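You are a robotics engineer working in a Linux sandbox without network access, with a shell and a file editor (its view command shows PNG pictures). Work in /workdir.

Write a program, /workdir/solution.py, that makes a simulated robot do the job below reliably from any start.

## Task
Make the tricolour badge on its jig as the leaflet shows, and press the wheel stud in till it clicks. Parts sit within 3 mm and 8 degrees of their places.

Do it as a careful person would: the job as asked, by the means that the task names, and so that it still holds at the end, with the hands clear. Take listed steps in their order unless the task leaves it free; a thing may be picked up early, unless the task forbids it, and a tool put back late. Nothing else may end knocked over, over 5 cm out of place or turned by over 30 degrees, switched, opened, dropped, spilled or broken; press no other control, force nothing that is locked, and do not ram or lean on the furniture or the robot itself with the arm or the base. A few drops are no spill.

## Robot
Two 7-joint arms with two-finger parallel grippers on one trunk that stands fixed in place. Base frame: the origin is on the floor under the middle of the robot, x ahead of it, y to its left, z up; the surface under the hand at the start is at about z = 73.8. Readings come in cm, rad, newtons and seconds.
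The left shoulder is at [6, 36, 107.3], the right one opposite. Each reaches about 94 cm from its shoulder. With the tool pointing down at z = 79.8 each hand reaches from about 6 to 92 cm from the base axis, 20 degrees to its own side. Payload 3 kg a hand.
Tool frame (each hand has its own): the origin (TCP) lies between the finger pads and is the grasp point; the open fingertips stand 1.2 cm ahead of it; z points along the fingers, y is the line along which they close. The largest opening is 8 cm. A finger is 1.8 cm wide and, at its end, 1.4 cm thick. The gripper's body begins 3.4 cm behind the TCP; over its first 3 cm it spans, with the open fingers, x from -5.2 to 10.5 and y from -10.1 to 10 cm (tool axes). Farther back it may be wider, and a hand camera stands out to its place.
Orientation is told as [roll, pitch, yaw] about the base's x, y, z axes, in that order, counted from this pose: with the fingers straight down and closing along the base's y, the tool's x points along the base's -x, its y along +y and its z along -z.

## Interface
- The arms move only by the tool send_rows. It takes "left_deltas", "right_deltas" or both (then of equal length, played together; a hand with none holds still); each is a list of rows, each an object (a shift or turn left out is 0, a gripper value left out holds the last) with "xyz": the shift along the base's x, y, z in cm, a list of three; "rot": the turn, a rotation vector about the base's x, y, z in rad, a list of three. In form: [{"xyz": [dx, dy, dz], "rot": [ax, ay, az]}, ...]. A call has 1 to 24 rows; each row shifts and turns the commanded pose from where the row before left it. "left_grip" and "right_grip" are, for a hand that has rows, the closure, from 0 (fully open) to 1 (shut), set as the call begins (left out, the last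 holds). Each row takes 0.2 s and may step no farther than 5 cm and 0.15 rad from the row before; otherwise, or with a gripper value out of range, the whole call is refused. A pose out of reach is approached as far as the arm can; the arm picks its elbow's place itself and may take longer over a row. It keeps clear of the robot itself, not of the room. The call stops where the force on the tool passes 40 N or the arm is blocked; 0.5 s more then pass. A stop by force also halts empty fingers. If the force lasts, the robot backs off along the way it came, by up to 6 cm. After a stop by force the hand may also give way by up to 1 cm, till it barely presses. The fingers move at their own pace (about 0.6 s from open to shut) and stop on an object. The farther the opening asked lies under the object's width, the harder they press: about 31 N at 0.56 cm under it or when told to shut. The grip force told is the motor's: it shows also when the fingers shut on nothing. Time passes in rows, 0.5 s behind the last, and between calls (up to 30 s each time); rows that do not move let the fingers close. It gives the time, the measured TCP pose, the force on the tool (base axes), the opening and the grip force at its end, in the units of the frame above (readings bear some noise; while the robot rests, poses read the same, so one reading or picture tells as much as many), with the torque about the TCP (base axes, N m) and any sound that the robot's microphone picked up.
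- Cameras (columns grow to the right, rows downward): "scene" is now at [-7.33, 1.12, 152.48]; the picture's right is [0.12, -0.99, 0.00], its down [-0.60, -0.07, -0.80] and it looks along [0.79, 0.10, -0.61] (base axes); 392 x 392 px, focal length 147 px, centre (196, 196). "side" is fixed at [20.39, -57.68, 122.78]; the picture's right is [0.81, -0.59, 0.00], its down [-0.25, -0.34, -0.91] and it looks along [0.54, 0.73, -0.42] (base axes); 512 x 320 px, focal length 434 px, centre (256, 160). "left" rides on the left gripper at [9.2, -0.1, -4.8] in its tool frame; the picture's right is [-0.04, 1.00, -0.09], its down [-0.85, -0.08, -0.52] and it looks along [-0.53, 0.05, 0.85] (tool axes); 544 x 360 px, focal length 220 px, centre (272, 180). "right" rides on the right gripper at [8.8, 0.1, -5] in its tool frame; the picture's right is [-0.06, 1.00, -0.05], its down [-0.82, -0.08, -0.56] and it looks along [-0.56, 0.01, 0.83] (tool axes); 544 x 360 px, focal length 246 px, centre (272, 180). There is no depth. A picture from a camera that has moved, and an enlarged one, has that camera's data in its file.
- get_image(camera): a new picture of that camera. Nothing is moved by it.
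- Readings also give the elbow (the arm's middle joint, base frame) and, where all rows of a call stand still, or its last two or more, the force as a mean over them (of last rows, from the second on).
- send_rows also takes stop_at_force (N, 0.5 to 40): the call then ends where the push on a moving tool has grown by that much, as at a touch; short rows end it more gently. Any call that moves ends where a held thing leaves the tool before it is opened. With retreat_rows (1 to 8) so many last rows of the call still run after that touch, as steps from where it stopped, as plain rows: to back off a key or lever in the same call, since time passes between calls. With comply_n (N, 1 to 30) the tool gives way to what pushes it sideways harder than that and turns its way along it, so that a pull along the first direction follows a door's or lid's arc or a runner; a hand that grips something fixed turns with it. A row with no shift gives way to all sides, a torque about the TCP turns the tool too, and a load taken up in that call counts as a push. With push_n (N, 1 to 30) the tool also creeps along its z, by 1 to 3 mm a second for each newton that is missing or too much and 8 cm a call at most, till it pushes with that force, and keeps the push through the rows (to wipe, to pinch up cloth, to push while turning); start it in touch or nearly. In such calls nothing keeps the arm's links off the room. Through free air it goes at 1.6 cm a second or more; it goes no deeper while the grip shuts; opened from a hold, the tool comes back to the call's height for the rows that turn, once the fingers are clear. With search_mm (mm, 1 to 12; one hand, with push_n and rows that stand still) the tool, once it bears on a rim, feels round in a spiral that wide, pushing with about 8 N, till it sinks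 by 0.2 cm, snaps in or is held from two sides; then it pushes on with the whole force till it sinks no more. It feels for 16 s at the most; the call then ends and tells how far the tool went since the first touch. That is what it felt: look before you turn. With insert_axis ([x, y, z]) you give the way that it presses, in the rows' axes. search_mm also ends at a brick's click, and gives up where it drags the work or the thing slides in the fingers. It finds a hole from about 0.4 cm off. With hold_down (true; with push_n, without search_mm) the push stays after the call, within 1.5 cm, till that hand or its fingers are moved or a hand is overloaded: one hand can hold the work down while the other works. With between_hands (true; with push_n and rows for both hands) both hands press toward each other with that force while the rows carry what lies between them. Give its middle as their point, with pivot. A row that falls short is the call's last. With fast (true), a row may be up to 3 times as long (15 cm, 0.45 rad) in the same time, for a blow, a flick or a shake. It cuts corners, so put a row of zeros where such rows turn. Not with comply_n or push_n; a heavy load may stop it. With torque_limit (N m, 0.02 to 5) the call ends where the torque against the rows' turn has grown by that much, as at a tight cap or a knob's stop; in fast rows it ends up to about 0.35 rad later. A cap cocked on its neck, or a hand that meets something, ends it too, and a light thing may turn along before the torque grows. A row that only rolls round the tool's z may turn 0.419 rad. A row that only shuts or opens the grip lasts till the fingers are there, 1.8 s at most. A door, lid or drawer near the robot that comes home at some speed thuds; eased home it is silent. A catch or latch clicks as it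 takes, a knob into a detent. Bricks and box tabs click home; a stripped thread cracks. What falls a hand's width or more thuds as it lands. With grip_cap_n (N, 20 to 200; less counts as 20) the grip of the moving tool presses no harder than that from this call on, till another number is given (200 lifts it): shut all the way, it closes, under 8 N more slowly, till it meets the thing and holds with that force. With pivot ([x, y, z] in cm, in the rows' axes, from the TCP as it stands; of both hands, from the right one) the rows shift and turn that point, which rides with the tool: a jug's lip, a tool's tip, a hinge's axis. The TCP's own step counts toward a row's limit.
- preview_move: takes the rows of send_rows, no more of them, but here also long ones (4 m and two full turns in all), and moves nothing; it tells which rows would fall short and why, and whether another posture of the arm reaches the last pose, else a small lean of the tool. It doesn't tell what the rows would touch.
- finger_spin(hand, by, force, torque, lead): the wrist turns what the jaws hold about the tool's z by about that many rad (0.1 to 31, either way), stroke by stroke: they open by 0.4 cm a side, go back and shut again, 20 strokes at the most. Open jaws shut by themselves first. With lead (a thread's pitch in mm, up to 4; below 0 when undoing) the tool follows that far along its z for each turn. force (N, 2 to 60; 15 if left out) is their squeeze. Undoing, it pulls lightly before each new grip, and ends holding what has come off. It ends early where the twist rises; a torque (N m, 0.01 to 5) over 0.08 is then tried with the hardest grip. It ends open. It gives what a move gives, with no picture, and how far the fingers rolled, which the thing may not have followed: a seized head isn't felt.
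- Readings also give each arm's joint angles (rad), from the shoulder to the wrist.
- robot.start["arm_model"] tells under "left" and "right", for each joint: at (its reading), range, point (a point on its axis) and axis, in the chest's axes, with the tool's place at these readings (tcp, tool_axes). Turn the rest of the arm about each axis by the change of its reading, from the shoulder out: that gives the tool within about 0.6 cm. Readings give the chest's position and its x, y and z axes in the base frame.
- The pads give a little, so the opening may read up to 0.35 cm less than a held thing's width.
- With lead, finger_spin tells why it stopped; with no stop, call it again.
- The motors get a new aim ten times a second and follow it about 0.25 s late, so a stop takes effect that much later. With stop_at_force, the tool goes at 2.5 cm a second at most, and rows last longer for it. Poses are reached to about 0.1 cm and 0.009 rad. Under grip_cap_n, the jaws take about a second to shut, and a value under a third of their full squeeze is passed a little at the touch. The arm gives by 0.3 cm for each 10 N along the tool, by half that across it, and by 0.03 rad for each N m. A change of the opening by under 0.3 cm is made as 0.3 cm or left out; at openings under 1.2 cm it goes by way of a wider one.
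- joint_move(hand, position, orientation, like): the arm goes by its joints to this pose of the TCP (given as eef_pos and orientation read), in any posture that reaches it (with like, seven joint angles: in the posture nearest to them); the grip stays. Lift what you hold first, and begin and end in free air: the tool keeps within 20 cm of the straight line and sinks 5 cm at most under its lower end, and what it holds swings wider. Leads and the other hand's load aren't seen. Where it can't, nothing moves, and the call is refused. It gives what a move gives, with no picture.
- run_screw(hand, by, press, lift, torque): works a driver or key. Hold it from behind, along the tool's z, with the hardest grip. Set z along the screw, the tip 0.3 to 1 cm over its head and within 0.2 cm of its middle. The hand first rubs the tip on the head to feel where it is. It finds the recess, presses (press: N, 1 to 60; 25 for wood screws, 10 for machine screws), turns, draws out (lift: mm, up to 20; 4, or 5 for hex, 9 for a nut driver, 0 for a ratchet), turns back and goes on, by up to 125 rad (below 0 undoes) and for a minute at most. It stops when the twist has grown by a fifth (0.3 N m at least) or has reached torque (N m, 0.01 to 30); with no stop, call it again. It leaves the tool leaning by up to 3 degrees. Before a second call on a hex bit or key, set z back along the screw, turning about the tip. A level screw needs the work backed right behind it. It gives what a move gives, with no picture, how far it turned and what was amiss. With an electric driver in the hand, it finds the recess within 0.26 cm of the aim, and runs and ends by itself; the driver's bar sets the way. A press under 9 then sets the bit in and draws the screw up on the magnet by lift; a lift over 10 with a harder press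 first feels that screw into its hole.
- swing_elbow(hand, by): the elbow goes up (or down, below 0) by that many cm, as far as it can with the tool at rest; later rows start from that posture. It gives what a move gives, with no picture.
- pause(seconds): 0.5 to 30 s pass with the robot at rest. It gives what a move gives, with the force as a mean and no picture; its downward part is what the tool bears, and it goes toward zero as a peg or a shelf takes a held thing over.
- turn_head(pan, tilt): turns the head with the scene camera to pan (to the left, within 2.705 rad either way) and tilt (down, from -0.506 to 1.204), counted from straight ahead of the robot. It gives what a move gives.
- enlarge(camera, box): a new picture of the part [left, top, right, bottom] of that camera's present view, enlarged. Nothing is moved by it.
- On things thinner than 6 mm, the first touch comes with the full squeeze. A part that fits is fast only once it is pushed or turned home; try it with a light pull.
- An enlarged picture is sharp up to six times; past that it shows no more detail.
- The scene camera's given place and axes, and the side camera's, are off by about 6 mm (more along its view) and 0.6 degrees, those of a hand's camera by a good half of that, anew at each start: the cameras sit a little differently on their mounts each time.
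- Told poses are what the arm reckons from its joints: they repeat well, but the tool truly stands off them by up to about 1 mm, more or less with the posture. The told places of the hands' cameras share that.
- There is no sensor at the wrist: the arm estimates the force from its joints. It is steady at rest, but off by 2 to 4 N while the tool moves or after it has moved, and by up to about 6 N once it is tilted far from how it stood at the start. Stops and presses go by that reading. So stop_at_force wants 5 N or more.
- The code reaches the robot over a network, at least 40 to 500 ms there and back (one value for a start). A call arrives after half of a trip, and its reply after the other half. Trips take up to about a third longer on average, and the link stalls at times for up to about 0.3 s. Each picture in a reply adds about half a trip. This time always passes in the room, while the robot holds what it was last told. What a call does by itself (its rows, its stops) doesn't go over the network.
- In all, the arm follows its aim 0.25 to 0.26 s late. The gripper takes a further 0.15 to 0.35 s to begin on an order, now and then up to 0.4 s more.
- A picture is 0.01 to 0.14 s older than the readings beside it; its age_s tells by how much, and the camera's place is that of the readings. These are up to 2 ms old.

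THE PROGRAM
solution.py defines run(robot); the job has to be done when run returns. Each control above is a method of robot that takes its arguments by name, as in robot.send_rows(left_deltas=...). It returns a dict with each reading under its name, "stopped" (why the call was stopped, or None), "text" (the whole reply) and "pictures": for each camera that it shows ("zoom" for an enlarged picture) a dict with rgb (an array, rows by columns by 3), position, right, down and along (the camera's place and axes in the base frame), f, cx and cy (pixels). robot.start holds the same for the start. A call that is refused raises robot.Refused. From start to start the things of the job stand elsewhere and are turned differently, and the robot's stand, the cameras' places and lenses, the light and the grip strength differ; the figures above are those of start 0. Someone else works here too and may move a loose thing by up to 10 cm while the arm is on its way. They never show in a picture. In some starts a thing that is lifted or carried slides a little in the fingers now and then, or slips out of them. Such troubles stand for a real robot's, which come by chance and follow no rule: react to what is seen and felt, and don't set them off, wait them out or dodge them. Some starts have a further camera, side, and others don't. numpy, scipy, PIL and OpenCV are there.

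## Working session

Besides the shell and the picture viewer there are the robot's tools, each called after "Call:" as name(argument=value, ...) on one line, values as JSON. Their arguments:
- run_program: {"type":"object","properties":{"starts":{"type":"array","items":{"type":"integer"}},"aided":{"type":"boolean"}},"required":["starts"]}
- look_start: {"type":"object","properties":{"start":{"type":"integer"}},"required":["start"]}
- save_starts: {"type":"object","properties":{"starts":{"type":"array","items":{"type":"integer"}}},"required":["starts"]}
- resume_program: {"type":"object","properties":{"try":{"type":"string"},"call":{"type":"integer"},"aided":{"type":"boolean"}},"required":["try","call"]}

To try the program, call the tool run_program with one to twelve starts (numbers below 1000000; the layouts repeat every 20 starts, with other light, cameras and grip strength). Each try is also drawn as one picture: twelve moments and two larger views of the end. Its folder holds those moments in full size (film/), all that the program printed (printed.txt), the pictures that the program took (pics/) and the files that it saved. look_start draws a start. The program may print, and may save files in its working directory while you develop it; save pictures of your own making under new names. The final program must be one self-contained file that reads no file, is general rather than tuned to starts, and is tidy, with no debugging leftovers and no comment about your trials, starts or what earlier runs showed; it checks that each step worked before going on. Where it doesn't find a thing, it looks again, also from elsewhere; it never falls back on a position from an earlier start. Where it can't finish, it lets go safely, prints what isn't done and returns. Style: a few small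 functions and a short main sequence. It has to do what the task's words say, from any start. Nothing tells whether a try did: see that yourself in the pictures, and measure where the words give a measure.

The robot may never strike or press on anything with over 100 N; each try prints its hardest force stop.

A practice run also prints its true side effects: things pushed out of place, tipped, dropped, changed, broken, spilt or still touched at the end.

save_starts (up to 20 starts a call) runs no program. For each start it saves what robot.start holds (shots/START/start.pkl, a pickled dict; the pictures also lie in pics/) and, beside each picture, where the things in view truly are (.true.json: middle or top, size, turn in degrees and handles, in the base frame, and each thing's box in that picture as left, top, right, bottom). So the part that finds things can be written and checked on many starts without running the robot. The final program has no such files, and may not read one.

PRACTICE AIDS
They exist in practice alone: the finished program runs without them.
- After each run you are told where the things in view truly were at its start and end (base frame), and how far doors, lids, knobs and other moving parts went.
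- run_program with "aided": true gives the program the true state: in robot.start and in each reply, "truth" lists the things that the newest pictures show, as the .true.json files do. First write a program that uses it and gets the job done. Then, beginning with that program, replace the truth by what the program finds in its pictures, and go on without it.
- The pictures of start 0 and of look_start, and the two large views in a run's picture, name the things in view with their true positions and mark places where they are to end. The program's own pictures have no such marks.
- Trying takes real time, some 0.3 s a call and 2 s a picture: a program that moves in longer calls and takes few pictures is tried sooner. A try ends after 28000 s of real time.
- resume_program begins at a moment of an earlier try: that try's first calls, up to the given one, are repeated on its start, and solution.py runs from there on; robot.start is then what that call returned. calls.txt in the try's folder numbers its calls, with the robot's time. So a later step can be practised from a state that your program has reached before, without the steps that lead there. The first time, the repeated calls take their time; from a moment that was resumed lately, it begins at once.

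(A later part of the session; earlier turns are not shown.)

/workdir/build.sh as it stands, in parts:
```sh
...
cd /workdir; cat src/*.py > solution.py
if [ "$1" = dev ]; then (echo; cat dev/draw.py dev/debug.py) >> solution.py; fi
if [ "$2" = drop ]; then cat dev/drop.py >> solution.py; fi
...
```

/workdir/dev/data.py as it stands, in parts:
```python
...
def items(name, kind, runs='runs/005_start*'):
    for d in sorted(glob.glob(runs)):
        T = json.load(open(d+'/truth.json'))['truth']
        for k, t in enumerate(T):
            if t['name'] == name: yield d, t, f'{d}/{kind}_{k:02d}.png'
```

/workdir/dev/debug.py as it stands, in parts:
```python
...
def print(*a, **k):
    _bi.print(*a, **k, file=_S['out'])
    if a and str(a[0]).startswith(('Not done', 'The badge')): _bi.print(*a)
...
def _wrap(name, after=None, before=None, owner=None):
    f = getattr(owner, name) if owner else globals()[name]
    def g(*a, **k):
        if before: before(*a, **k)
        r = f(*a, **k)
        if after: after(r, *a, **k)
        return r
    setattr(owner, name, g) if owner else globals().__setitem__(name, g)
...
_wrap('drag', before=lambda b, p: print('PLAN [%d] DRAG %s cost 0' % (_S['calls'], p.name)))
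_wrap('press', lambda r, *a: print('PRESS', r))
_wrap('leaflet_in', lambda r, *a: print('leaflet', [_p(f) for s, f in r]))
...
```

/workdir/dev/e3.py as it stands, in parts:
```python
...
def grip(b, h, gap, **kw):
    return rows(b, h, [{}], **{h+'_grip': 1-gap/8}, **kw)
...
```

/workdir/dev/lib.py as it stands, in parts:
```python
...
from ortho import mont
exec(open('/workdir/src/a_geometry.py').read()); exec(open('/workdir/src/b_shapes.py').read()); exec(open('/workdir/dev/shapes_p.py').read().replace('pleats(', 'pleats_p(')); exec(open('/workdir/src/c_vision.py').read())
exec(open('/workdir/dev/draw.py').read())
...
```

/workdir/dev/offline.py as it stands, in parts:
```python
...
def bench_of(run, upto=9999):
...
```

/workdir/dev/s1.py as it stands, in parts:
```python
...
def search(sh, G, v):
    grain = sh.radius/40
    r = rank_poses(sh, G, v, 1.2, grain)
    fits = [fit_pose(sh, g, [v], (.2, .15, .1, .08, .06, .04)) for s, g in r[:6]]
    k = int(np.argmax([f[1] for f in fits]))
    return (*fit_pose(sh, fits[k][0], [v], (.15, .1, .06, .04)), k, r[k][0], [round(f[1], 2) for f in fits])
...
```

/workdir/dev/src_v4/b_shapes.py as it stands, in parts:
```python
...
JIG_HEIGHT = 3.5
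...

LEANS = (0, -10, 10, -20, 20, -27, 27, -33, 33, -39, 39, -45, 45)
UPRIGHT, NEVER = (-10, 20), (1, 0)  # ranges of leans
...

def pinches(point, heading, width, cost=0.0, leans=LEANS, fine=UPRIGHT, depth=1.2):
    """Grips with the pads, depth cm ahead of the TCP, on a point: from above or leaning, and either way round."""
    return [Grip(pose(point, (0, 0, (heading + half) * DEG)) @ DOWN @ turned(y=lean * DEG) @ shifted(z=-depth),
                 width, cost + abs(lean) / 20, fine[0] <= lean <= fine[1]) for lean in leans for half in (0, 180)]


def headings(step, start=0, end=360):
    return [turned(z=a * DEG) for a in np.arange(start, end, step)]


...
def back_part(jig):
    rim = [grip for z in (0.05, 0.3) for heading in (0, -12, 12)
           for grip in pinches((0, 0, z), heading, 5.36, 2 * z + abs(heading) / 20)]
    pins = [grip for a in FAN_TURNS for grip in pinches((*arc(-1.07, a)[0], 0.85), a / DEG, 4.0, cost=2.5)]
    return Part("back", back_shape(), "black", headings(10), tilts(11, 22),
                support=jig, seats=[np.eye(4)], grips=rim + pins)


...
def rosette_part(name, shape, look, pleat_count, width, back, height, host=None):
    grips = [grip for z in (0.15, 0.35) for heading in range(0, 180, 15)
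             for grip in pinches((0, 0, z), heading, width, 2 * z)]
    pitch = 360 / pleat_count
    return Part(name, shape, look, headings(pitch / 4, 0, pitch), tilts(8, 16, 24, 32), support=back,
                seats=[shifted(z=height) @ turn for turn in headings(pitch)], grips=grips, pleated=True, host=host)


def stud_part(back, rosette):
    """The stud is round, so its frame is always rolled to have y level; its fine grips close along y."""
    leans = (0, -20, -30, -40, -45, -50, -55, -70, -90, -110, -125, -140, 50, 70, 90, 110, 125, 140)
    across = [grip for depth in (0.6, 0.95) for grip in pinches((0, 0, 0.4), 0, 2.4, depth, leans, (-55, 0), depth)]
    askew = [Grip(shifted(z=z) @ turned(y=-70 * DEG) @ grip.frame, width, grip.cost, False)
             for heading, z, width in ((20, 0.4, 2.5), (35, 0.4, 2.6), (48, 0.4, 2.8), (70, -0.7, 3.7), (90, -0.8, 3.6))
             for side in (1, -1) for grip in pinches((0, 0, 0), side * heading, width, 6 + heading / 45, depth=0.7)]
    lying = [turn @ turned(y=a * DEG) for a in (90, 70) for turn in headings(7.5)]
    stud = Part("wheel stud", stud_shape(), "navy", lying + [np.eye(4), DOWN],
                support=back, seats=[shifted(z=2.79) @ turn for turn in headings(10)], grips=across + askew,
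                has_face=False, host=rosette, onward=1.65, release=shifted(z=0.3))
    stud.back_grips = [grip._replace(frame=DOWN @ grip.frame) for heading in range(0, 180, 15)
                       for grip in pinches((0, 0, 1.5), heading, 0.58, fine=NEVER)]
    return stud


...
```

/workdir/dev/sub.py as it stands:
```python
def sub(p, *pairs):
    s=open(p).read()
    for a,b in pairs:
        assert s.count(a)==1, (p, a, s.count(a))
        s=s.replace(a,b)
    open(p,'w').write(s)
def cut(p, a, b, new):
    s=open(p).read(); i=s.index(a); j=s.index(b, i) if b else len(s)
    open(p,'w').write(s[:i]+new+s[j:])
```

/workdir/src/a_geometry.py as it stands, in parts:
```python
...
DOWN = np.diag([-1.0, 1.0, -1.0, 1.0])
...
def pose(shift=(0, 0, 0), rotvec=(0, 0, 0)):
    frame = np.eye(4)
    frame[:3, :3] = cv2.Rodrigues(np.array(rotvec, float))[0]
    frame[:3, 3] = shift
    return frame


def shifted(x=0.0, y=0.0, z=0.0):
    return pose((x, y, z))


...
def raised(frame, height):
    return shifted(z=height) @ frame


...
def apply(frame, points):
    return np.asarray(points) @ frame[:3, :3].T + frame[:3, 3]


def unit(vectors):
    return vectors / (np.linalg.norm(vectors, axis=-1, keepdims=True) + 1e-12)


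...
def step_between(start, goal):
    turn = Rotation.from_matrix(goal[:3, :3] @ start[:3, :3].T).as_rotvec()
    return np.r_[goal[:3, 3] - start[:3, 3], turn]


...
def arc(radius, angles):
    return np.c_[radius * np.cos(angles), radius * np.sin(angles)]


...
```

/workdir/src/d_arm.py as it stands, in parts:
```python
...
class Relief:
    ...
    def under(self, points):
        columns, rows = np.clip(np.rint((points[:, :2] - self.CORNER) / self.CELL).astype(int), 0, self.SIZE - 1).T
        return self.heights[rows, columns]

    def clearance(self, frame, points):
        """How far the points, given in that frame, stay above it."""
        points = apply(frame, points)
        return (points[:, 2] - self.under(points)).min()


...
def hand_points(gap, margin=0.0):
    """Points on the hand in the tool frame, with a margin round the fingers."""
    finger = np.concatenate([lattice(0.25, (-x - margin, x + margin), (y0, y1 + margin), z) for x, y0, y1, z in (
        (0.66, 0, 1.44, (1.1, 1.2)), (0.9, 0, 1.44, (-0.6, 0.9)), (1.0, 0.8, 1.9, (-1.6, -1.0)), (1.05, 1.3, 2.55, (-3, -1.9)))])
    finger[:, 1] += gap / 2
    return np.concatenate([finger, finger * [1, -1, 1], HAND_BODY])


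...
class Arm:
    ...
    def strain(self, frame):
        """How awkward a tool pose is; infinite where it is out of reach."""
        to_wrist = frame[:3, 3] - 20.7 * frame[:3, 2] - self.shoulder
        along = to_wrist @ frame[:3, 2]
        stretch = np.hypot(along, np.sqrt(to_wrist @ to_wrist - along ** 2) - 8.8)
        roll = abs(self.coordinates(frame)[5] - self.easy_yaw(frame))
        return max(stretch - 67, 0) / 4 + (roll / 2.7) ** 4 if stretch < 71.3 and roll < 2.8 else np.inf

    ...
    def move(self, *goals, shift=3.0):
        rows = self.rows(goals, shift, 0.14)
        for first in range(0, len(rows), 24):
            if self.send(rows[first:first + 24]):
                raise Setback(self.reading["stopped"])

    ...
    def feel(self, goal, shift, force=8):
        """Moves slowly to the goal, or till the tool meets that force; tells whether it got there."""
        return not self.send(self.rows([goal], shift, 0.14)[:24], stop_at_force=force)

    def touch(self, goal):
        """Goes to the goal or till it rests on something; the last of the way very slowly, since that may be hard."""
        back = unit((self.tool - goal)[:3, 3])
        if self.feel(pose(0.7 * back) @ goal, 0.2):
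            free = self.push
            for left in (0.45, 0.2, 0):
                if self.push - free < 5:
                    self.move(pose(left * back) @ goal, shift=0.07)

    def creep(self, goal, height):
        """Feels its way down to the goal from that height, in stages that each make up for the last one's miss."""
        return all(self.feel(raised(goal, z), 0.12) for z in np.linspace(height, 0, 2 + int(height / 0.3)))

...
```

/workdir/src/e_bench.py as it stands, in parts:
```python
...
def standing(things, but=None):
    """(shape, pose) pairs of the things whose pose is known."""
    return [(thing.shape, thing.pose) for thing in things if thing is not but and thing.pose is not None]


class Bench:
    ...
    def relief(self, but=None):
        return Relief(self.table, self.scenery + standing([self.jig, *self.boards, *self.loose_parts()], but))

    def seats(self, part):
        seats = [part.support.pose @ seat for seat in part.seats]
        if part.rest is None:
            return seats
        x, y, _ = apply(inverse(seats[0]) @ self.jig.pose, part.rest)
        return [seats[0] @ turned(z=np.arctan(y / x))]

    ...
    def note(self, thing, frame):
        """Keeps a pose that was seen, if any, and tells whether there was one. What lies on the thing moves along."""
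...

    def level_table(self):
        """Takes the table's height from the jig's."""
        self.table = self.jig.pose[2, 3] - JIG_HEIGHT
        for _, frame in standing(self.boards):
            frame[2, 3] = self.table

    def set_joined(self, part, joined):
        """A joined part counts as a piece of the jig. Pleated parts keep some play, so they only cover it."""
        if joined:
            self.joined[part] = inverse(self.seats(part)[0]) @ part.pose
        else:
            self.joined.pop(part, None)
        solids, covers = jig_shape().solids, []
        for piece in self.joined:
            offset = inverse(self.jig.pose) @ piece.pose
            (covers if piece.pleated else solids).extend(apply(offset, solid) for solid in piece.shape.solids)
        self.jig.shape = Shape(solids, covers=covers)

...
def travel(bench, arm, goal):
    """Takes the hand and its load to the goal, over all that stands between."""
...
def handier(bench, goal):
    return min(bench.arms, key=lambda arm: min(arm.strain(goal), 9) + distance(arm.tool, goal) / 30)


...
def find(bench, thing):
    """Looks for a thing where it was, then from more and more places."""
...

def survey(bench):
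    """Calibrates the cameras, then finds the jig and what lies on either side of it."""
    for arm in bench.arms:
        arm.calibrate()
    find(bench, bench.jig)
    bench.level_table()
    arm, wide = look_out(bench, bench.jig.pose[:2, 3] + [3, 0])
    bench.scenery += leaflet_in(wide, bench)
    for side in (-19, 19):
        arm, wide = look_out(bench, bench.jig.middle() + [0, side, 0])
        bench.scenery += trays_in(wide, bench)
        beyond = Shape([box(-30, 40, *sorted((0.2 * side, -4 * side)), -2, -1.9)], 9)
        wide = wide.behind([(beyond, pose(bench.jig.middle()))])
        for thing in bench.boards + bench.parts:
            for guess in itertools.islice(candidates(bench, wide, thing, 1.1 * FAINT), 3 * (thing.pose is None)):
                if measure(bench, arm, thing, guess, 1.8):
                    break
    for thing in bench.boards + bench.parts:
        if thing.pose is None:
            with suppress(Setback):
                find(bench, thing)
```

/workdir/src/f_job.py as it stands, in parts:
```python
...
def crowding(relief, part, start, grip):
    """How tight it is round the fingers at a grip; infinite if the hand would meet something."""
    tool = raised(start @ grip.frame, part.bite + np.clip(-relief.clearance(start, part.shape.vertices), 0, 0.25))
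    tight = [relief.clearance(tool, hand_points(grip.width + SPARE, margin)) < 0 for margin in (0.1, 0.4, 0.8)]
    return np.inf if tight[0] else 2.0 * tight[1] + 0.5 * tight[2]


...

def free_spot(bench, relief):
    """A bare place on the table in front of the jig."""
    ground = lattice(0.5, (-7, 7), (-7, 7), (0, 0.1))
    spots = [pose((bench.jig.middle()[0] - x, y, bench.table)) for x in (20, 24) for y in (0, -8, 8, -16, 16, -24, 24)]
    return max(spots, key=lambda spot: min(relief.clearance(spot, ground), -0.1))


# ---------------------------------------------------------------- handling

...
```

```bash
cd /workdir; cat dev/offline.py; grep -H "PLAN.* back .* w 4.0" runs/02[34]*/log.txt | cut -c1-200; for d in runs/02[34]*; do echo -n "$d "; grep -m1 "pick back" $d/log.txt | cut -c1-120; done
```

```text
exec(open('/workdir/dev/replay.py').read())
import types, time
def bench_of(run, upto=9999):
    L = get(run); d = L[1]['dir']
    start = pickle.load(open(f"/workdir/shots/{int(d.split('start')[1]) % 20}/start.pkl", 'rb'))
    b = Bench(types.SimpleNamespace(start=start))
    pics = sorted(glob.glob(d+'/pics/*_zoom.png'), key=lambda p: int(os.path.basename(p).split('_')[0]))
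    for n, e in L.items():
        if n > upto: break
        for p, (nm, o) in list(zip(b.parts, e['on_jig'][1:]))[len(b.joined):]:
            p.pose = b.jig.pose @ o; b.set_joined(p, True)
        if max(e['scores']) < FOUND: continue
        c = [t for t in [b.jig, *b.boards, *b.parts] if t.name == e['name']]
        t = next((t for t in c if (t.pose is None if 'survey' in str(e['who']) else t not in b.joined)), c[0])
        b.note(t, e['T'].copy())
        if n == 1: b.scenery += leaflet_in(View(load(pics[e['look']])), b)
    return b, L
def show(ps, part):
    for r in list(ps)[:6]: print(r.arm.name, round(r.cost, 2), r.grip.width, 'pick', r.arm.coordinates(part.pose @ r.grip.frame), 'place', r.arm.coordinates(r.goal @ r.grip.frame))
def wide_of(e, back=2):
    pics = sorted(glob.glob(e['dir']+'/pics/*_zoom.png'), key=lambda p: int(os.path.basename(p).split('_')[0]))
    return view_of(dict(e, file=pics[e['look']-back], extra=[]))
runs/023_start43/log.txt:PLAN [38] back left cost 4.49 grip [0.53 0.93 2.05] w 4.0 c 2.50 pick [74.47  8.5  77.36  0.12  0.08  0.51] place [71.67 -5.9  79.48  0.    0.   -2.14] real 100
runs/023_start47/log.txt:PLAN [34] back left cost 3.35 grip [ 0.53 -0.93  2.05] w 4.0 c 2.50 pick [73.12 25.33 77.15 -0.02  0.16  2.2 ] place [68.73 -1.63 79.33  0.   -0.   -1.14] real 99
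runs/023_start47/log.txt:PLAN [71] back left cost 3.44 grip [ 0.53 -0.93  2.05] w 4.0 c 2.50 pick [72.89 24.04 77.14  0.    0.14 -1.07] place [68.79 -1.63 79.39  0.   -0.    2.  ] real 246
runs/023_start49/log.txt:PLAN [34] back left cost 5.82 grip [0.64 1.11 2.03] w 4.0 c 3.00 pick [78.92 10.26 77.35  0.14 -0.06  0.47] place [75.71 -1.32 79.51 -0.14  0.1  -2.19] real 106
runs/024_start51/log.txt:PLAN [31] back left cost 3.88 grip [ 0.74 -1.28  1.98] w 4.0 c 3.50 pick [81.84 25.34 76.7   0.09 -0.04  0.42] place [48.12 -1.83 76.11  0.3  -0.17  1.05] real 61
runs/024_start51/log.txt:PLAN [73] back left cost 4.25 grip [0.26 0.45 1.92] w 4.0 c 3.85 pick [83.48 25.53 76.12 -0.32 -0.1  -0.6 ] place [49.36 -0.55 76.05  0.   -0.47  0.  ] real 202
runs/024_start51/log.txt:PLAN [94] back left cost 5.06 grip [ 0.74 -1.28  1.98] w 4.0 c 3.50 pick [81.82 25.27 76.75  0.09 -0.05  0.38] place [49.09 -1.8  76.11  0.35 -0.    1.57] real 244
runs/024_start52/log.txt:PLAN [35] back left cost 3.25 grip [ 0.53 -0.93  2.05] w 4.0 c 2.50 pick [72.54 28.04 77.11 -0.01  0.32  1.97] place [68.46  2.83 79.5   0.    0.   -1.13] real 57
runs/024_start54/log.txt:PLAN [30] back left cost 3.70 grip [ 0.53 -0.93  2.05] w 4.0 c 2.50 pick [73.21 11.34 77.32 -0.    0.14  2.12] place [72.67 -2.21 79.57 -0.   -0.   -1.06] real 71
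runs/024_start55/log.txt:PLAN [32] back left cost 4.72 grip [0.43 0.75 2.03] w 4.0 c 3.00 pick [83.26 19.36 76.58 -0.25 -0.05 -0.96] place [77.68  3.91 79.58  0.14 -0.1   0.95] real 69
runs/024_start55/log.txt:PLAN [37] back left cost 5.95 grip [0.33 0.57 1.98] w 4.0 c 3.50 pick [83.21 19.46 76.58 -0.39 -0.15  2.19] place [77.56  3.75 79.53  0.28 -0.2  -2.2 ] real 74
runs/023_start40   #016 move_part/pick back: [0.61] [79.83 24.44 74.93] tilt 4.2 yaw -58.4 d [-0.12 -0.02 -0.07]
runs/023_start41   #014 move_part/pick back: [0.57] [75.23 14.81 74.48] tilt 23.7 yaw -48.3 d [-0.06 -0.05  0.11]
runs/023_start42   #017 move_part/pick back: [0.56] [83.96 26.12 74.99] tilt 4.7 yaw 6.4 d [ 0.01 -0.02  0.  ]
runs/023_start43   #020 move_part/pick back: [0.63] [75.22  9.28 75.42] tilt 8.3 yaw 149.7 d [-0.02  0.01  0.1 ]
runs/023_start44   #019 move_part/pick back: [0.58] [75.49 34.99 74.56] tilt 7.0 yaw 131.7 d [ 0.06 -0.12 -0.09]
runs/023_start45   #014 move_part/pick back: [0.58] [72.55 15.17 75.18] tilt 6.7 yaw -10.7 d [0.11 0.05 0.04]
runs/023_start46   #016 move_part/pick back: [0.64] [73.41 32.1  75.64] tilt 3.1 yaw 166.6 d [ 0.05 -0.09  0.06]
runs/023_start47   #016 move_part/pick back: [0.53] [73.51 24.25 75.09] tilt 9.0 yaw -174.0 d [ 0.09 -0.18  0.06]
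runs/023_start48   #015 move_part/pick back: [0.59] [82.59 22.   73.84] tilt 7.1 yaw -177.5 d [0.03 0.07 0.1 ]
runs/023_start49   #018 move_part/pick back: [0.65] [79.76 11.05 75.28] tilt 6.7 yaw 147.5 d [-0.09  0.08  0.02]
runs/024_start50   #017 move_part/pick back: [0.55] [79.49 28.24 75.16] tilt 16.7 yaw -12.6 d [0.12 0.01 0.14]
runs/024_start51   #014 move_part/pick back: [0.54] [82.71 25.87 74.35] tilt 16.2 yaw -94.4 d [ 0.12  0.02 -0.05]
runs/024_start52   #015 move_part/pick back: [0.52] [72.28 26.92 75.19] tilt 18.1 yaw 172.8 d [-0.02 -0.11  0.14]
runs/024_start53   #016 move_part/pick back: [0.57] [72.72 34.39 76.17] tilt 17.6 yaw -77.4 d [-0.23  0.1   0.06]
runs/024_start54   #014 move_part/pick back: [0.51] [73.32 10.58 75.13] tilt 8.3 yaw -178.6 d [-0.17  0.16 -0.08]
runs/024_start55   #016 move_part/pick back: [0.51] [82.73 19.79 74.58] tilt 6.7 yaw -115.4 d [ 0.07 -0.06  0.07]
runs/024_start56   #018 move_part/pick back: [0.62] [64.4  25.1  76.27] tilt 8.0 yaw -117.1 d [-0.11 -0.06  0.02]
runs/024_start57   #014 move_part/pick back: [0.58] [78.53 13.32 74.44] tilt 2.9 yaw -47.1 d [-0.03  0.03 -0.13]
runs/024_start58   #014 move_part/pick back: [0.58] [65.32 26.41 75.47] tilt 3.2 yaw 112.4 d [-0.33  0.16 -0.18]
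runs/024_start59   #014 move_part/pick back: [0.59] [76.73 16.36 75.17] tilt 7.1 yaw -21.2 d [-0.03  0.   -0.03]
```

```bash
cd /workdir; cp -r src dev/src_v5; cat > /tmp/e.py <<'EOF'
exec(open('dev/sub.py').read())
cut('src/d_arm.py', '    def touch(self, goal)', '    def creep', '''    def touch(self, goal, doubt=0.7):
        """Goes to the goal or till it rests on something; the last doubt cm very slowly, since that may be hard."""
        back = unit((self.tool - goal)[:3, 3])
        if self.feel(pose(doubt * back) @ goal, 0.2):
            free = self.push
            for left in np.arange(0, doubt - 0.1, 0.22)[::-1]:
                if self.push - free < 5:
                    self.move(pose(left * back) @ goal, shift=0.07)

''')
cut('src/e_bench.py', '    def level_table', '    def set_joined', '''    def set_table(self, height):
        """Keeps the table's height, and sets the jig and the boards on it."""
        self.table = height
        self.note(self.jig, raised(self.jig.pose, height + JIG_HEIGHT - self.jig.pose[2, 3]))
        for _, frame in standing(self.boards):
            frame[2, 3] = height

''')
s=open('src/f_job.py').read(); i=s.index('def free_spot'); j=s.index('# ---------------------------------------------------------------- handling')
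fs=s[i:j]; open('src/f_job.py','w').write(s[:i]+s[j:])
sub('src/e_bench.py',
 ('    bench.level_table()\n', '    bench.set_table(bench.jig.pose[2, 3] - JIG_HEIGHT)\n'),
 ('def survey(bench):\n    """Calibrates the cameras, then finds the jig and what lies on either side of it."""',
  fs + '''def feel_table(bench):
    """Measures the table's height with the fingertips."""
    tool = free_spot(bench, bench.relief()) @ DOWN @ shifted(z=-FINGERTIP)
    arm = handier(bench, tool)
    travel(bench, arm, raised(tool, 3))
    arm.touch(raised(tool, -1), doubt=2)
    tip = arm.tool[2, 3] - FINGERTIP
    if abs(tip - bench.table) < 0.8:
        bench.set_table(tip)
    arm.move(raised(tool, 4))


def survey(bench):
    """Calibrates the cameras, finds the jig and what lies on either side of it, and feels for the table."""'''),
 ('''            with suppress(Setback):
                find(bench, thing)
''', '''            with suppress(Setback):
                find(bench, thing)
    feel_table(bench)
'''))
sub('src/b_shapes.py',
 ('LEANS = (0,', 'FINGERTIP = 1.2  # ahead of the TCP\nLEANS = (0,'),
 ('depth=1.2)', 'depth=FINGERTIP)'),
 ('(*arc(-1.07, a)[0], 0.85)', '(*arc(-1.07, a)[0], 0.75)'),
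 ('for turn in headings(pitch)]', 'for turn in headings(10)]'))
sub('src/f_job.py',
 ('    bench.level_table()\n', ''),
 ('    find(bench, bench.jig)\n', '    find(bench, bench.jig)\n    bench.set_table(bench.table)\n'),
 ('''    return np.inf if tight[0] else 2.0 * tight[1] + 0.5 * tight[2]''',
  '''    snag = relief.clearance(tool, hand_points(grip.width)) < 0
    return np.inf if tight[0] else 2.0 * tight[1] + 0.5 * tight[2] + 3.0 * snag'''))
sub('dev/debug.py', ("_wrap('press',", "_wrap('set_table', before=lambda b, h: print('TABLE', round(b.table, 2), '->', round(h, 2)), owner=Bench)\n_wrap('touch', lambda r, arm, goal, *a, **k: print('     touch', arm.reading[arm.name+'_ft_force'], step_between(goal, arm.tool)[:3]), owner=Arm)\n_wrap('press',"))
EOF
python /tmp/e.py; ./build.sh dev; grep -n "level_table" src/* dev/*.py
```

```text
(no output)
```

Call:
run_program(starts=[50,55])

```text
start 50: the program ran to its end; ended at 1170 s after 540 calls; force stops 1, the hardest at 40 N; side effects: none; picture: runs/025_start50/film.png
truly, at the start (base frame, cm): badge back middle [79.0, 28.3, 75.7], turned -103.0 degrees; badge tail middle [62.9, 20.6, 76.2], turned -82.0 degrees; badge tail middle [62.4, 29.6, 75.9], turned -65.0 degrees; badge tail middle [62.6, 25.6, 76.2], turned 110.0 degrees; pleated fan middle [61.8, -6.6, 76.4], turned -94.0 degrees; pleated fan middle [68.6, -7.0, 76.4], turned -94.0 degrees; pleated fan middle [75.3, -7.2, 76.4], turned -47.0 degrees; large rosette middle [58.2, -18.8, 75.8], turned 17.0 degrees; small rosette middle [66.9, -14.4, 75.8], turned 177.0 degrees; wheel stud middle [78.1, -20.7, 76.3], turned 32.0 degrees; rosette board middle [68.4, -11.8, 76.1], turned -94.0 degrees; tail board middle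 [67.0, 25.7, 75.1], turned -85.0 degrees; badge leaflet middle [91.3, -2.3, 87.5], turned -88.0 degrees; badge jig middle [68.1, 8.7, 76.4], turned -88.0 degrees; white t-shirt middle [75.4, -47.2, 78.1], its own corners (two of the hem, then the upper outer ends) [[75.1, -41.0, 74.8], [75.8, -47.3, 74.8], [66.1, -51.4, 74.7], [83.0, -42.0, 74.7]], the middle of its top edge [75.4, -56.2, 75.0], 19% lying open; laundry tray middle [74.8, -47.1, 77.0], turned -88.0 degrees
truly, at the end (base frame, cm): badge back middle [72.6, 9.2, 78.1], turned -91.0 degrees; badge tail middle [65.8, 12.2, 78.1], turned -104.0 degrees; badge tail middle [65.1, 9.1, 78.1], turned -89.0 degrees; badge tail middle [65.8, 6.1, 78.1], turned 105.0 degrees; pleated fan middle [47.9, -1.4, 74.6], turned -122.0 degrees; pleated fan middle [72.0, 7.1, 78.8], turned 149.0 degrees; pleated fan middle [72.1, 11.2, 78.8], turned 30.0 degrees; large rosette middle [49.7, -13.3, 75.8], turned 9.0 degrees; small rosette middle [59.1, -10.3, 75.8], turned 169.0 degrees; wheel stud middle [71.2, -21.5, 75.1], turned 109.0 degrees; tail board middle [66.6, 26.7, 75.1], turned -90.0 degrees; white t-shirt middle [75.4, -47.2, 78.1], its own corners (two of the hem, then the upper outer ends) [[75.1, -41.0, 74.8], [75.8, -47.3, 74.8], [66.1, -51.4, 74.7], [83.0, -42.0, 74.7]], the middle of its top edge [75.4, -56.2, 75.0], 19% lying open; laundry tray middle [74.8, -47.1, 77.0], turned -88.0 degrees
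Not done: the fan isn't in its place.

start 55: the program ran to its end; ended at 667 s after 410 calls; force stops 0; side effects: none; picture: runs/025_start55/film.png
truly, at the start (base frame, cm): badge back middle [83.1, 20.4, 74.9], turned 154.0 degrees; badge tail middle [66.3, 27.3, 76.1], turned 70.0 degrees; badge tail middle [64.2, 22.3, 76.1], turned -104.0 degrees; badge tail middle [68.5, 31.7, 76.1], turned -108.0 degrees; pleated fan middle [64.6, -11.4, 76.3], turned -96.0 degrees; pleated fan middle [71.4, -12.2, 76.3], turned -96.0 degrees; pleated fan middle [78.2, -12.9, 76.3], turned -83.0 degrees; large rosette middle [64.3, -21.0, 76.1], turned -170.0 degrees; small rosette middle [74.4, -15.8, 75.7], turned 124.0 degrees; wheel stud middle [62.3, -24.7, 75.3], turned 180.0 degrees; tail board middle [70.4, 25.2, 75.0], turned -113.0 degrees; badge jig middle [72.1, 3.7, 76.3], turned -96.0 degrees; rosette board middle [71.0, -17.0, 76.0], turned -97.0 degrees; badge leaflet middle [99.5, 4.5, 87.4], turned -91.0 degrees
truly, at the end (base frame, cm): badge back middle [76.6, 3.2, 78.0], turned -96.0 degrees; badge tail middle [70.1, 7.0, 78.0], turned -110.0 degrees; badge tail middle [69.1, 4.0, 78.0], turned -96.0 degrees; badge tail middle [69.4, 0.9, 78.0], turned -82.0 degrees; pleated fan middle [76.2, 5.3, 78.7], turned 24.0 degrees; pleated fan middle [75.8, 1.2, 78.7], turned 143.0 degrees; pleated fan middle [79.6, 2.8, 78.7], turned -96.0 degrees; large rosette middle [77.2, 3.1, 79.1], turned -175.0 degrees; small rosette middle [77.2, 3.1, 79.8], turned 110.0 degrees; wheel stud middle [77.3, 3.1, 79.6], turned -117.0 degrees; white t-shirt middle [74.1, -50.9, 78.0], its own corners (two of the hem, then the upper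 outer ends) [[74.2, -44.6, 74.7], [74.5, -51.0, 74.7], [64.6, -54.5, 74.6], [82.0, -46.2, 74.6]], the middle of its top edge [73.6, -59.9, 74.9], 19% lying open; tail board middle [70.4, 25.2, 75.0], turned -113.0 degrees; laundry tray middle [73.5, -50.7, 76.9], turned -91.0 degrees
The badge is made and its stud has clicked in.
```

```bash
cd /workdir; grep -H -B1 TABLE runs/025*/log.txt | grep -v '#' | head -20 | cut -c1-200; python dev/brief.py 025_start50 | cut -c1-300
```

```text
runs/025_start50/log.txt:TABLE 73.8 -> 74.11
--
runs/025_start50/log.txt-     touch [-0.7, -0.1, 9.1] [ 0.06 -0.07  1.15]
runs/025_start50/log.txt:TABLE 74.11 -> 74.26
--
runs/025_start50/log.txt:TABLE 74.26 -> 74.26
--
runs/025_start55/log.txt:TABLE 73.8 -> 73.96
--
runs/025_start55/log.txt-     touch [0.2, -0.4, 10.2] [ 0.04 -0.05  1.22]
runs/025_start55/log.txt:TABLE 73.96 -> 74.18
--
runs/025_start55/log.txt:TABLE 74.18 -> 74.18
== 025_start50
 cal0.39 cal0.42 #1:0.59 #17:0.44
[42] back left c0.99 #18:0.57 i(-.02,.06,.10|0,-0|j.62) S(.04,-.02|0,-0|j.67) OK
PLAN none green tail
[68] green tail left c5.20 #29:0.6 !! the fingers didn't get it #30:0.49 #31:0.63 #32:0.52
[88] DRAG green tail c0 #33:0.53 #34:0.47
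[103] green tail left c4.59 #35:0.44 #36:0.51
[127] green tail left c0.17 #37:0.64 i(.03,-.05,.09|6,-0|j.67) S(.07,.02|0,-0|j.51) OK
[153] white tail left c0.56 #48:0.63 i(.00,.04,.05|6,0|j.5) S(.08,.12|0,0|j.45) OK
[179] orange tail left c0.06 #59:0.61 i(-.01,.02,.04|6,-0|j.5) S(.04,.03|1,-0|j.44) OK S(.03,-.02|1,0|j.48) OK S(.05,.13|0,1|j.52) OK
[213] fan left c1.89 #78:0.65 i(.02,.05,.11|0,0|j.48) S(.02,.03|0,0|j.44) OK
[239] fan left c0.94 #89:0.61 i(.03,-.01,.05|0,0|j.49) S(.02,-.02|0,0|j.52) OK
PLAN none fan
[264] DRAG fan c0 #100:0.55
[278] DRAG fan c0 #101:0.51
[291] DRAG fan c0 #102:0.54
[304] DRAG fan c0 #103:0.54
[317] DRAG fan c0 #104:0.53
[330] DRAG fan c0 #105:0.52
[343] DRAG fan c0 #106:0.64
[358] DRAG fan c0 #107:0.49
[372] DRAG fan c0 #108:0.42
[385] DRAG fan c0 #109:0.49
[398] DRAG fan c0 #110:0.58
[412] DRAG fan c0 [422]the force on the tool passed its limit at 40 N (th #111:0.63
[427] DRAG fan c0 #112:0.5
[441] DRAG fan c0 #113:0.51
[455] DRAG fan c0 #114:0.42
[469] DRAG fan c0 #115:0.53
[483] DRAG fan c0 #116:0.42
[497] DRAG fan c0 #117:0.53
[511] DRAG fan c0 #118:0.43
[525] DRAG fan c0 #119:0.54
Not done: the fan isn't in its place.
real 1220 cpu 220
```

View /workdir/runs/025_start50/film.png

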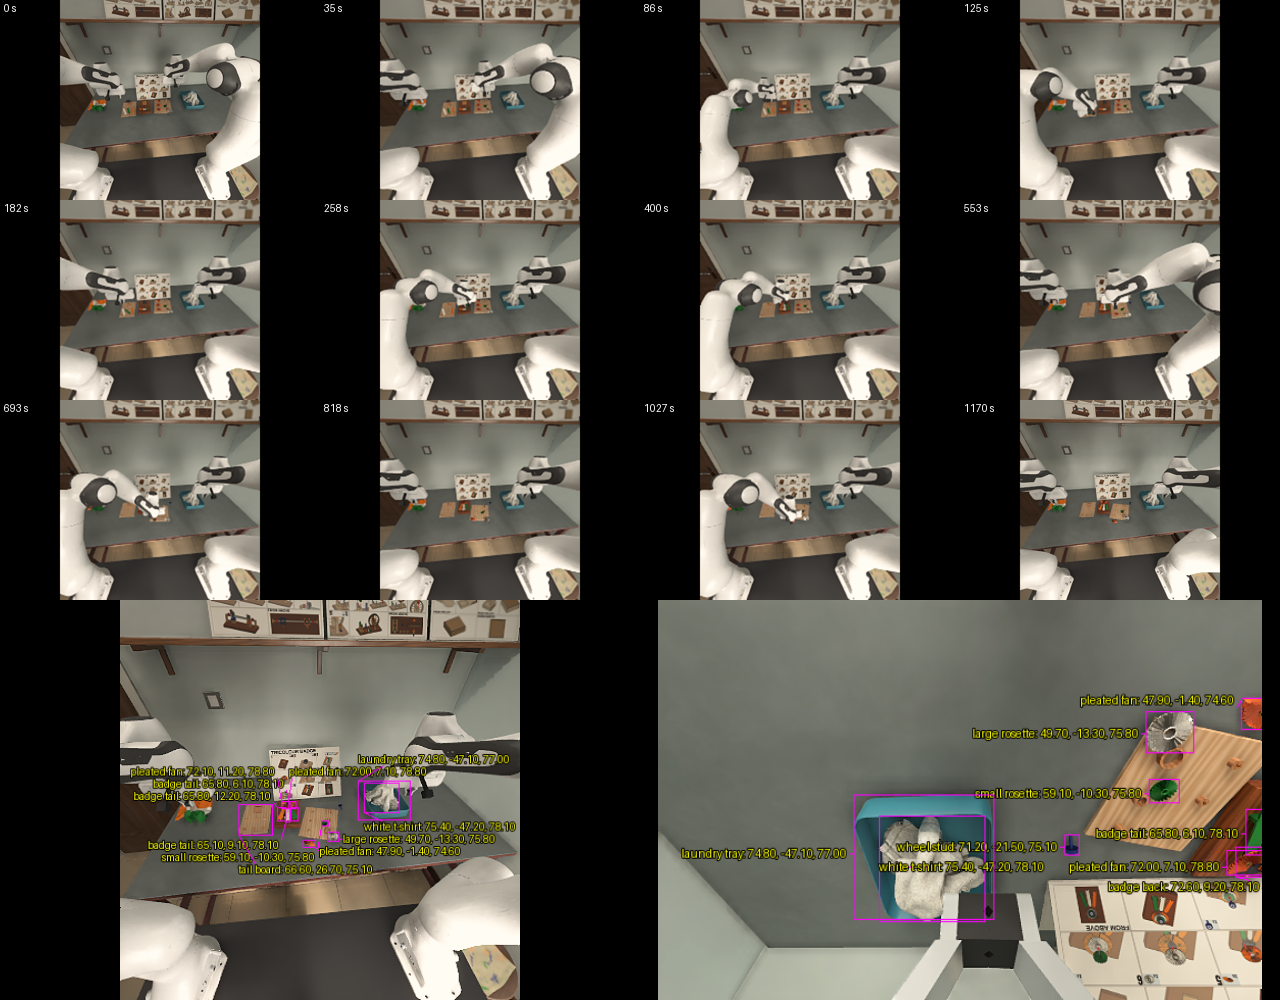

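```bash
cd /workdir; grep -n -B6 -A8 -m1 "PLAN none fan" runs/025_start50/log.txt | cut -c1-220; grep leaflet runs/*start[135]0/log.txt; cat > /tmp/t.py <<'EOF'
exec(open('dev/offline.py').read())
np.set_printoptions(suppress=True, precision=2)
b, L = bench_of('025_start50', 99)
b.set_table(74.26)
for s,f in b.scenery: f[2,3]=74.11
fans=[p for p in b.parts if p.name=='fan']
for f in fans: print(f.pose[:3,3], f in b.joined)
part=fans[2]; relief=b.relief(part)
for seat in b.seats(part)[:1]:
  print('seat', seat[:3,3], np.arctan2(seat[1,0],seat[0,0]))
  for g in part.grips:
    if g.fine:
        pl = seat@part.release@g.frame
        pts=apply(pl, hand_points(g.width+.3)); c=pts[:,2]-relief.under(pts); k=c.argmin()
        print(round(g.cost,2), [round(a.strain(pl),1) for a in b.arms], round(c[k],2), hand_points(g.width+.3)[k], pts[k])
EOF
python /tmp/t.py | head -60
```

```text
291-  #098 on_seat/sighting fan: [0.5] [73.31  9.02 78.35] tilt 0.0 yaw -117.7 d [ 0.01 -0.01 -0.01]
292-  #099 sighting/check_jig jig: [0.52] [73.26  9.03 77.73] tilt 0.3 yaw 2.4 d [-0.04  0.01  0.05]
293-     rel [ 0.06 -0.02 -0.07] [ 0.13 -0.26  0.2 ] 
294-     back [ 0. -0.  0.] tilt 0.0 yaw -0.3
295-TRI fan [ 0.    0.02 -0.02] [ 0.09 -0.3   0.21]
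296-SEAT fan True [-0. -0.  0.] [0.  0.  0.2]
297:PLAN none fan
298-PLAN none fan
299-PLAN [264] DRAG fan cost 0
300-     [268] t=478.1 right 1 rows {'grip_cap_n': 20, 'right_grip': 1.0} -> [61.58 -6.8  82.83] F [1.2, -2.0, 0.4] gap 0.02  
301-     [269] t=483.4 right 22 rows {'stop_at_force': 8} -> [61.65 -6.77 78.43] F [1.5, -3.4, 2.1] gap 0.02  
302-     feel error [ 0.07  0.06 -0.06 -0.28 -0.16  0.  ]
303-     touch [1.3, -2.9, 2.8] [0.04 0.01 0.19]
304-     [273] t=490.5 right 8 rows {'push_n': 5} -> [61.62 -6.83 77.97] F [0.6, -3.1, 5.0] gap 0.02  
305-     [274] t=492.9 right 8 rows {'push_n': 5, 'stop_at_force': 14} -> [58.11 -5.12 77.94] F [3.8, -3.0, 4.1] gap 0.05  
runs/014_start30/log.txt:leaflet ['[ 94.5  -12.22  74.02] tilt 0.0 yaw -2.0']
runs/024_start50/log.txt:leaflet ['[81.9  -9.26 74.11] tilt 0.0 yaw 3.0']
runs/025_start50/log.txt:leaflet ['[81.94 -9.25 74.11] tilt 0.0 yaw 3.0']
[73.26  9.04 78.45] True
[73.31  9.02 78.35] False
[59.45 -6.44 75.89] False
seat [73.26  9.04 78.45] 0.03629724032647321
0.24 [np.float64(0.0), inf] -0.12 [ -1.8 -10.3  -3.2] [85.97 11.31 82.99]
0.24 [np.float64(0.3), inf] -0.12 [ 1.8 10.3 -3.2] [85.97 11.31 82.99]
0.74 [np.float64(0.3), inf] -0.37 [  1.08 -10.3   -3.2 ] [86.1   7.68 82.74]
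0.74 [np.float64(0.3), inf] -0.5 [ 1.8 10.3 -3.2] [85.94 12.04 82.61]
0.74 [np.float64(0.0), inf] -0.5 [ -1.8 -10.3  -3.2] [85.94 12.04 82.61]
0.74 [np.float64(0.5), inf] -0.37 [-1.08 10.3  -3.2 ] [86.1   7.68 82.74]
1.24 [np.float64(0.0), inf] -0.76 [ -1.08 -10.3   -3.2 ] [85.94 12.03 82.35]
1.24 [np.float64(0.9), inf] -0.5 [-0.36 10.3  -3.2 ] [86.1   7.67 82.61]
1.11 [np.float64(0.0), inf] -0.12 [ -1.8 -10.3  -3.2] [86.15  8.4  82.99]
1.11 [np.float64(0.4), inf] -0.12 [ 1.8 10.3 -3.2] [86.15  8.4  82.99]
1.61 [np.float64(0.1), inf] 0.08 [0.66 2.83 1.2 ] [72.77  8.47 78.54]
1.61 [np.float64(0.4), inf] -1.0 [ 1.8 10.3 -3.2] [86.29  9.12 82.61]
1.61 [np.float64(0.0), inf] -1.0 [ -1.8 -10.3  -3.2] [86.29  9.12 82.61]
1.61 [np.float64(0.5), inf] 0.08 [-0.66 -2.83  1.2 ] [72.77  8.47 78.54]
2.11 [np.float64(0.0), inf] -1.5 [ -1.8 -10.3  -3.2] [86.41  9.76 82.11]
2.11 [np.float64(0.7), inf] -0.04 [-0.66 -2.83  1.2 ] [72.78  8.5  78.43]
1.11 [np.float64(0.1), inf] -0.12 [  1.08 -10.3   -3.2 ] [85.88 11.32 82.99]
1.11 [np.float64(0.2), inf] -0.12 [-1.08 10.3  -3.2 ] [85.88 11.32 82.99]
1.61 [np.float64(0.4), inf] -1.0 [  1.8 -10.3  -3.2] [86.26  9.92 82.61]
1.61 [np.float64(0.2), inf] 0.08 [ 0.66 -3.07  1.2 ] [72.5   9.5  78.54]
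1.61 [np.float64(0.1), inf] 0.08 [-0.66  3.07  1.2 ] [72.5   9.5  78.54]
1.61 [np.float64(0.5), inf] -1.0 [-1.8 10.3 -3.2] [86.26  9.92 82.61]
2.11 [np.float64(0.1), inf] -0.12 [-0.9   1.63  0.47] [73.78 10.31 79.02]
2.11 [np.float64(1.1), inf] -1.5 [-1.8 10.3 -3.2] [86.43  9.28 82.11]
0.72 [np.float64(0.0), inf] 0.12 [ -1.8 -10.3  -3.2] [85.97 11.31 83.23]
0.72 [np.float64(0.3), inf] 0.12 [ 1.8 10.3 -3.2] [85.97 11.31 83.23]
1.22 [np.float64(0.3), inf] -0.13 [  1.08 -10.3   -3.2 ] [86.1   7.68 82.98]
1.22 [np.float64(0.3), inf] -0.26 [ 1.8 10.3 -3.2] [85.94 12.04 82.85]
1.22 [np.float64(0.0), inf] -0.26 [ -1.8 -10.3  -3.2] [85.94 12.04 82.85]
1.22 [np.float64(0.5), inf] -0.13 [-1.08 10.3  -3.2 ] [86.1   7.68 82.98]
1.72 [np.float64(0.0), inf] -0.52 [ -1.08 -10.3   -3.2 ] [85.94 12.03 82.59]
1.72 [np.float64(0.9), inf] -0.26 [-0.36 10.3  -3.2 ] [86.1   7.67 82.85]
1.59 [np.float64(0.0), inf] 0.12 [ -1.8 -10.3  -3.2] [86.15  8.4  83.23]
1.59 [np.float64(0.4), inf] 0.12 [ 1.8 10.3 -3.2] [86.15  8.4  83.23]
2.09 [np.float64(0.1), inf] 0.32 [0.66 2.83 1.2 ] [72.77  8.47 78.78]
2.09 [np.float64(0.4), inf] -0.76 [ 1.8 10.3 -3.2] [86.29  9.12 82.85]
2.09 [np.float64(0.0), inf] -0.76 [ -1.8 -10.3  -3.2] [86.29  9.12 82.85]
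2.09 [np.float64(0.5), inf] 0.32 [-0.66 -2.83  1.2 ] [72.77  8.47 78.78]
2.59 [np.float64(0.0), inf] -1.26 [ -1.8 -10.3  -3.2] [86.41  9.77 82.35]
2.59 [np.float64(0.7), inf] 0.2 [-0.66 -2.83  1.2 ] [72.78  8.5  78.67]
1.59 [np.float64(0.1), inf] 0.12 [  1.08 -10.3   -3.2 ] [85.88 11.32 83.23]
1.59 [np.float64(0.2), inf] 0.12 [-1.08 10.3  -3.2 ] [85.88 11.32 83.23]
2.09 [np.float64(0.4), inf] -0.76 [  1.8 -10.3  -3.2] [86.26  9.92 82.85]
2.09 [np.float64(0.2), inf] 0.32 [ 0.66 -3.07  1.2 ] [72.5   9.51 78.78]
2.09 [np.float64(0.1), inf] 0.32 [-0.66  3.07  1.2 ] [72.5   9.51 78.78]
2.09 [np.float64(0.5), inf] -0.76 [-1.8 10.3 -3.2] [86.26  9.92 82.85]
2.59 [np.float64(0.1), inf] 0.12 [-0.9   1.63  0.47] [73.78 10.31 79.26]
2.59 [np.float64(1.1), inf] -1.26 [-1.8 10.3 -3.2] [86.43  9.28 82.35]
```

```bash
cd /workdir; cat > /tmp/t.py <<'EOF'
import glob,re,numpy as np
R={}
for d in sorted(glob.glob('runs/*')):
    try: t=open(d+'/log.txt').read()
    except: continue
    m=re.search(r"leaflet \['\[([^]]*)\] tilt \S+ yaw (\S+)'",t); j=re.search(r"jig: \[[^]]*\] \[([^]]*)\] tilt \S+ yaw (\S+)",t)
    if not m: R[int(d.split('start')[1])]=None; continue
    L=np.array(m[1].split(),float); J=np.array(j[1].split(),float); a=np.radians(float(m[2]))
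    R[int(d.split('start')[1])]=(round(float((L-J)[:2]@[np.cos(a),np.sin(a)]),1), round(float(j[2])-float(m[2])), float(J[0]))
print(sorted((v,k) for k,v in R.items() if v), [k for k,v in R.items() if not v])
EOF
python /tmp/t.py; ls shots | wc -l; python - <<'EOF'
import json,glob
print(open(glob.glob('/workdir/shots/0/pics/*scene.true.json')[0]).read()[:500])
EOF
```

```text
[((7.7, -1, 73.23), 50), ((8.2, -3, 67.86), 36), ((8.2, -3, 67.92), 56), ((10.0, -3, 72.15), 54), ((10.5, -13, 78.4), 48), ((10.5, -9, 68.0), 52), ((10.5, -4, 65.08), 58), ((10.5, -4, 68.3), 27), ((10.5, -3, 68.28), 47), ((10.5, 3, 71.09), 43), ((10.7, -14, 78.48), 28), ((10.7, -7, 76.91), 40), ((10.8, -7, 76.88), 20), ((10.8, -6, 75.86), 42), ((10.8, 2, 71.12), 23), ((11.0, -6, 75.83), 22), ((11.0, -1, 72.39), 24), ((11.0, -1, 72.44), 44), ((11.2, 0, 72.95), 57), ((11.5, 0, 73.7), 37), ((11.5, 8, 75.44), 53), ((11.7, 8, 75.32), 33), ((11.8, -1, 74.96), 49), ((12.0, 7, 75.77), 59), ((12.0, 7, 76.29), 39), ((12.5, -5, 77.2), 35), ((12.5, -1, 74.81), 29), ((12.5, 0, 67.32), 45), ((12.5, 1, 67.25), 25), ((12.7, -5, 77.23), 55), ((13.0, 4, 73.66), 31), ((13.3, 6, 73.69), 51), ((14.2, -9, 68.97), 41), ((14.3, -10, 68.99), 21), ((15.2, -19, 73.16), 46), ((15.2, -19, 74.02), 26), ((21.9, 4, 73.29), 30), ((24.1, -11, 68.01), 32)] [34, 38]
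20
{"time_s": 0.0, "things": [{"name": "badge back", "centre": [79.6, 25.0, 75.9], "size": [5.4, 6.7, 1.9], "yaw": -149.0, "tilt": 4, "foot_top_z": [74.6, 77.1], "box": [175, 202, 184, 208]}, {"name": "badge tail", "centre": [66.9, 29.0, 75.8], "size": [2.0, 10.5, 0.3], "yaw": -111.0, "tilt": 0, "foot_top_z": [75.6, 75.9]}, {"name": "badge tail", "centre": [66.0, 24.6, 75.8], "size": [2.0, 10.5, 0.3], "yaw": -99.0, "tilt": 0, "foot_top_z": [75.6, 75.9]}, {"name": "badge tail", "centre": [68.0, 34.0
```

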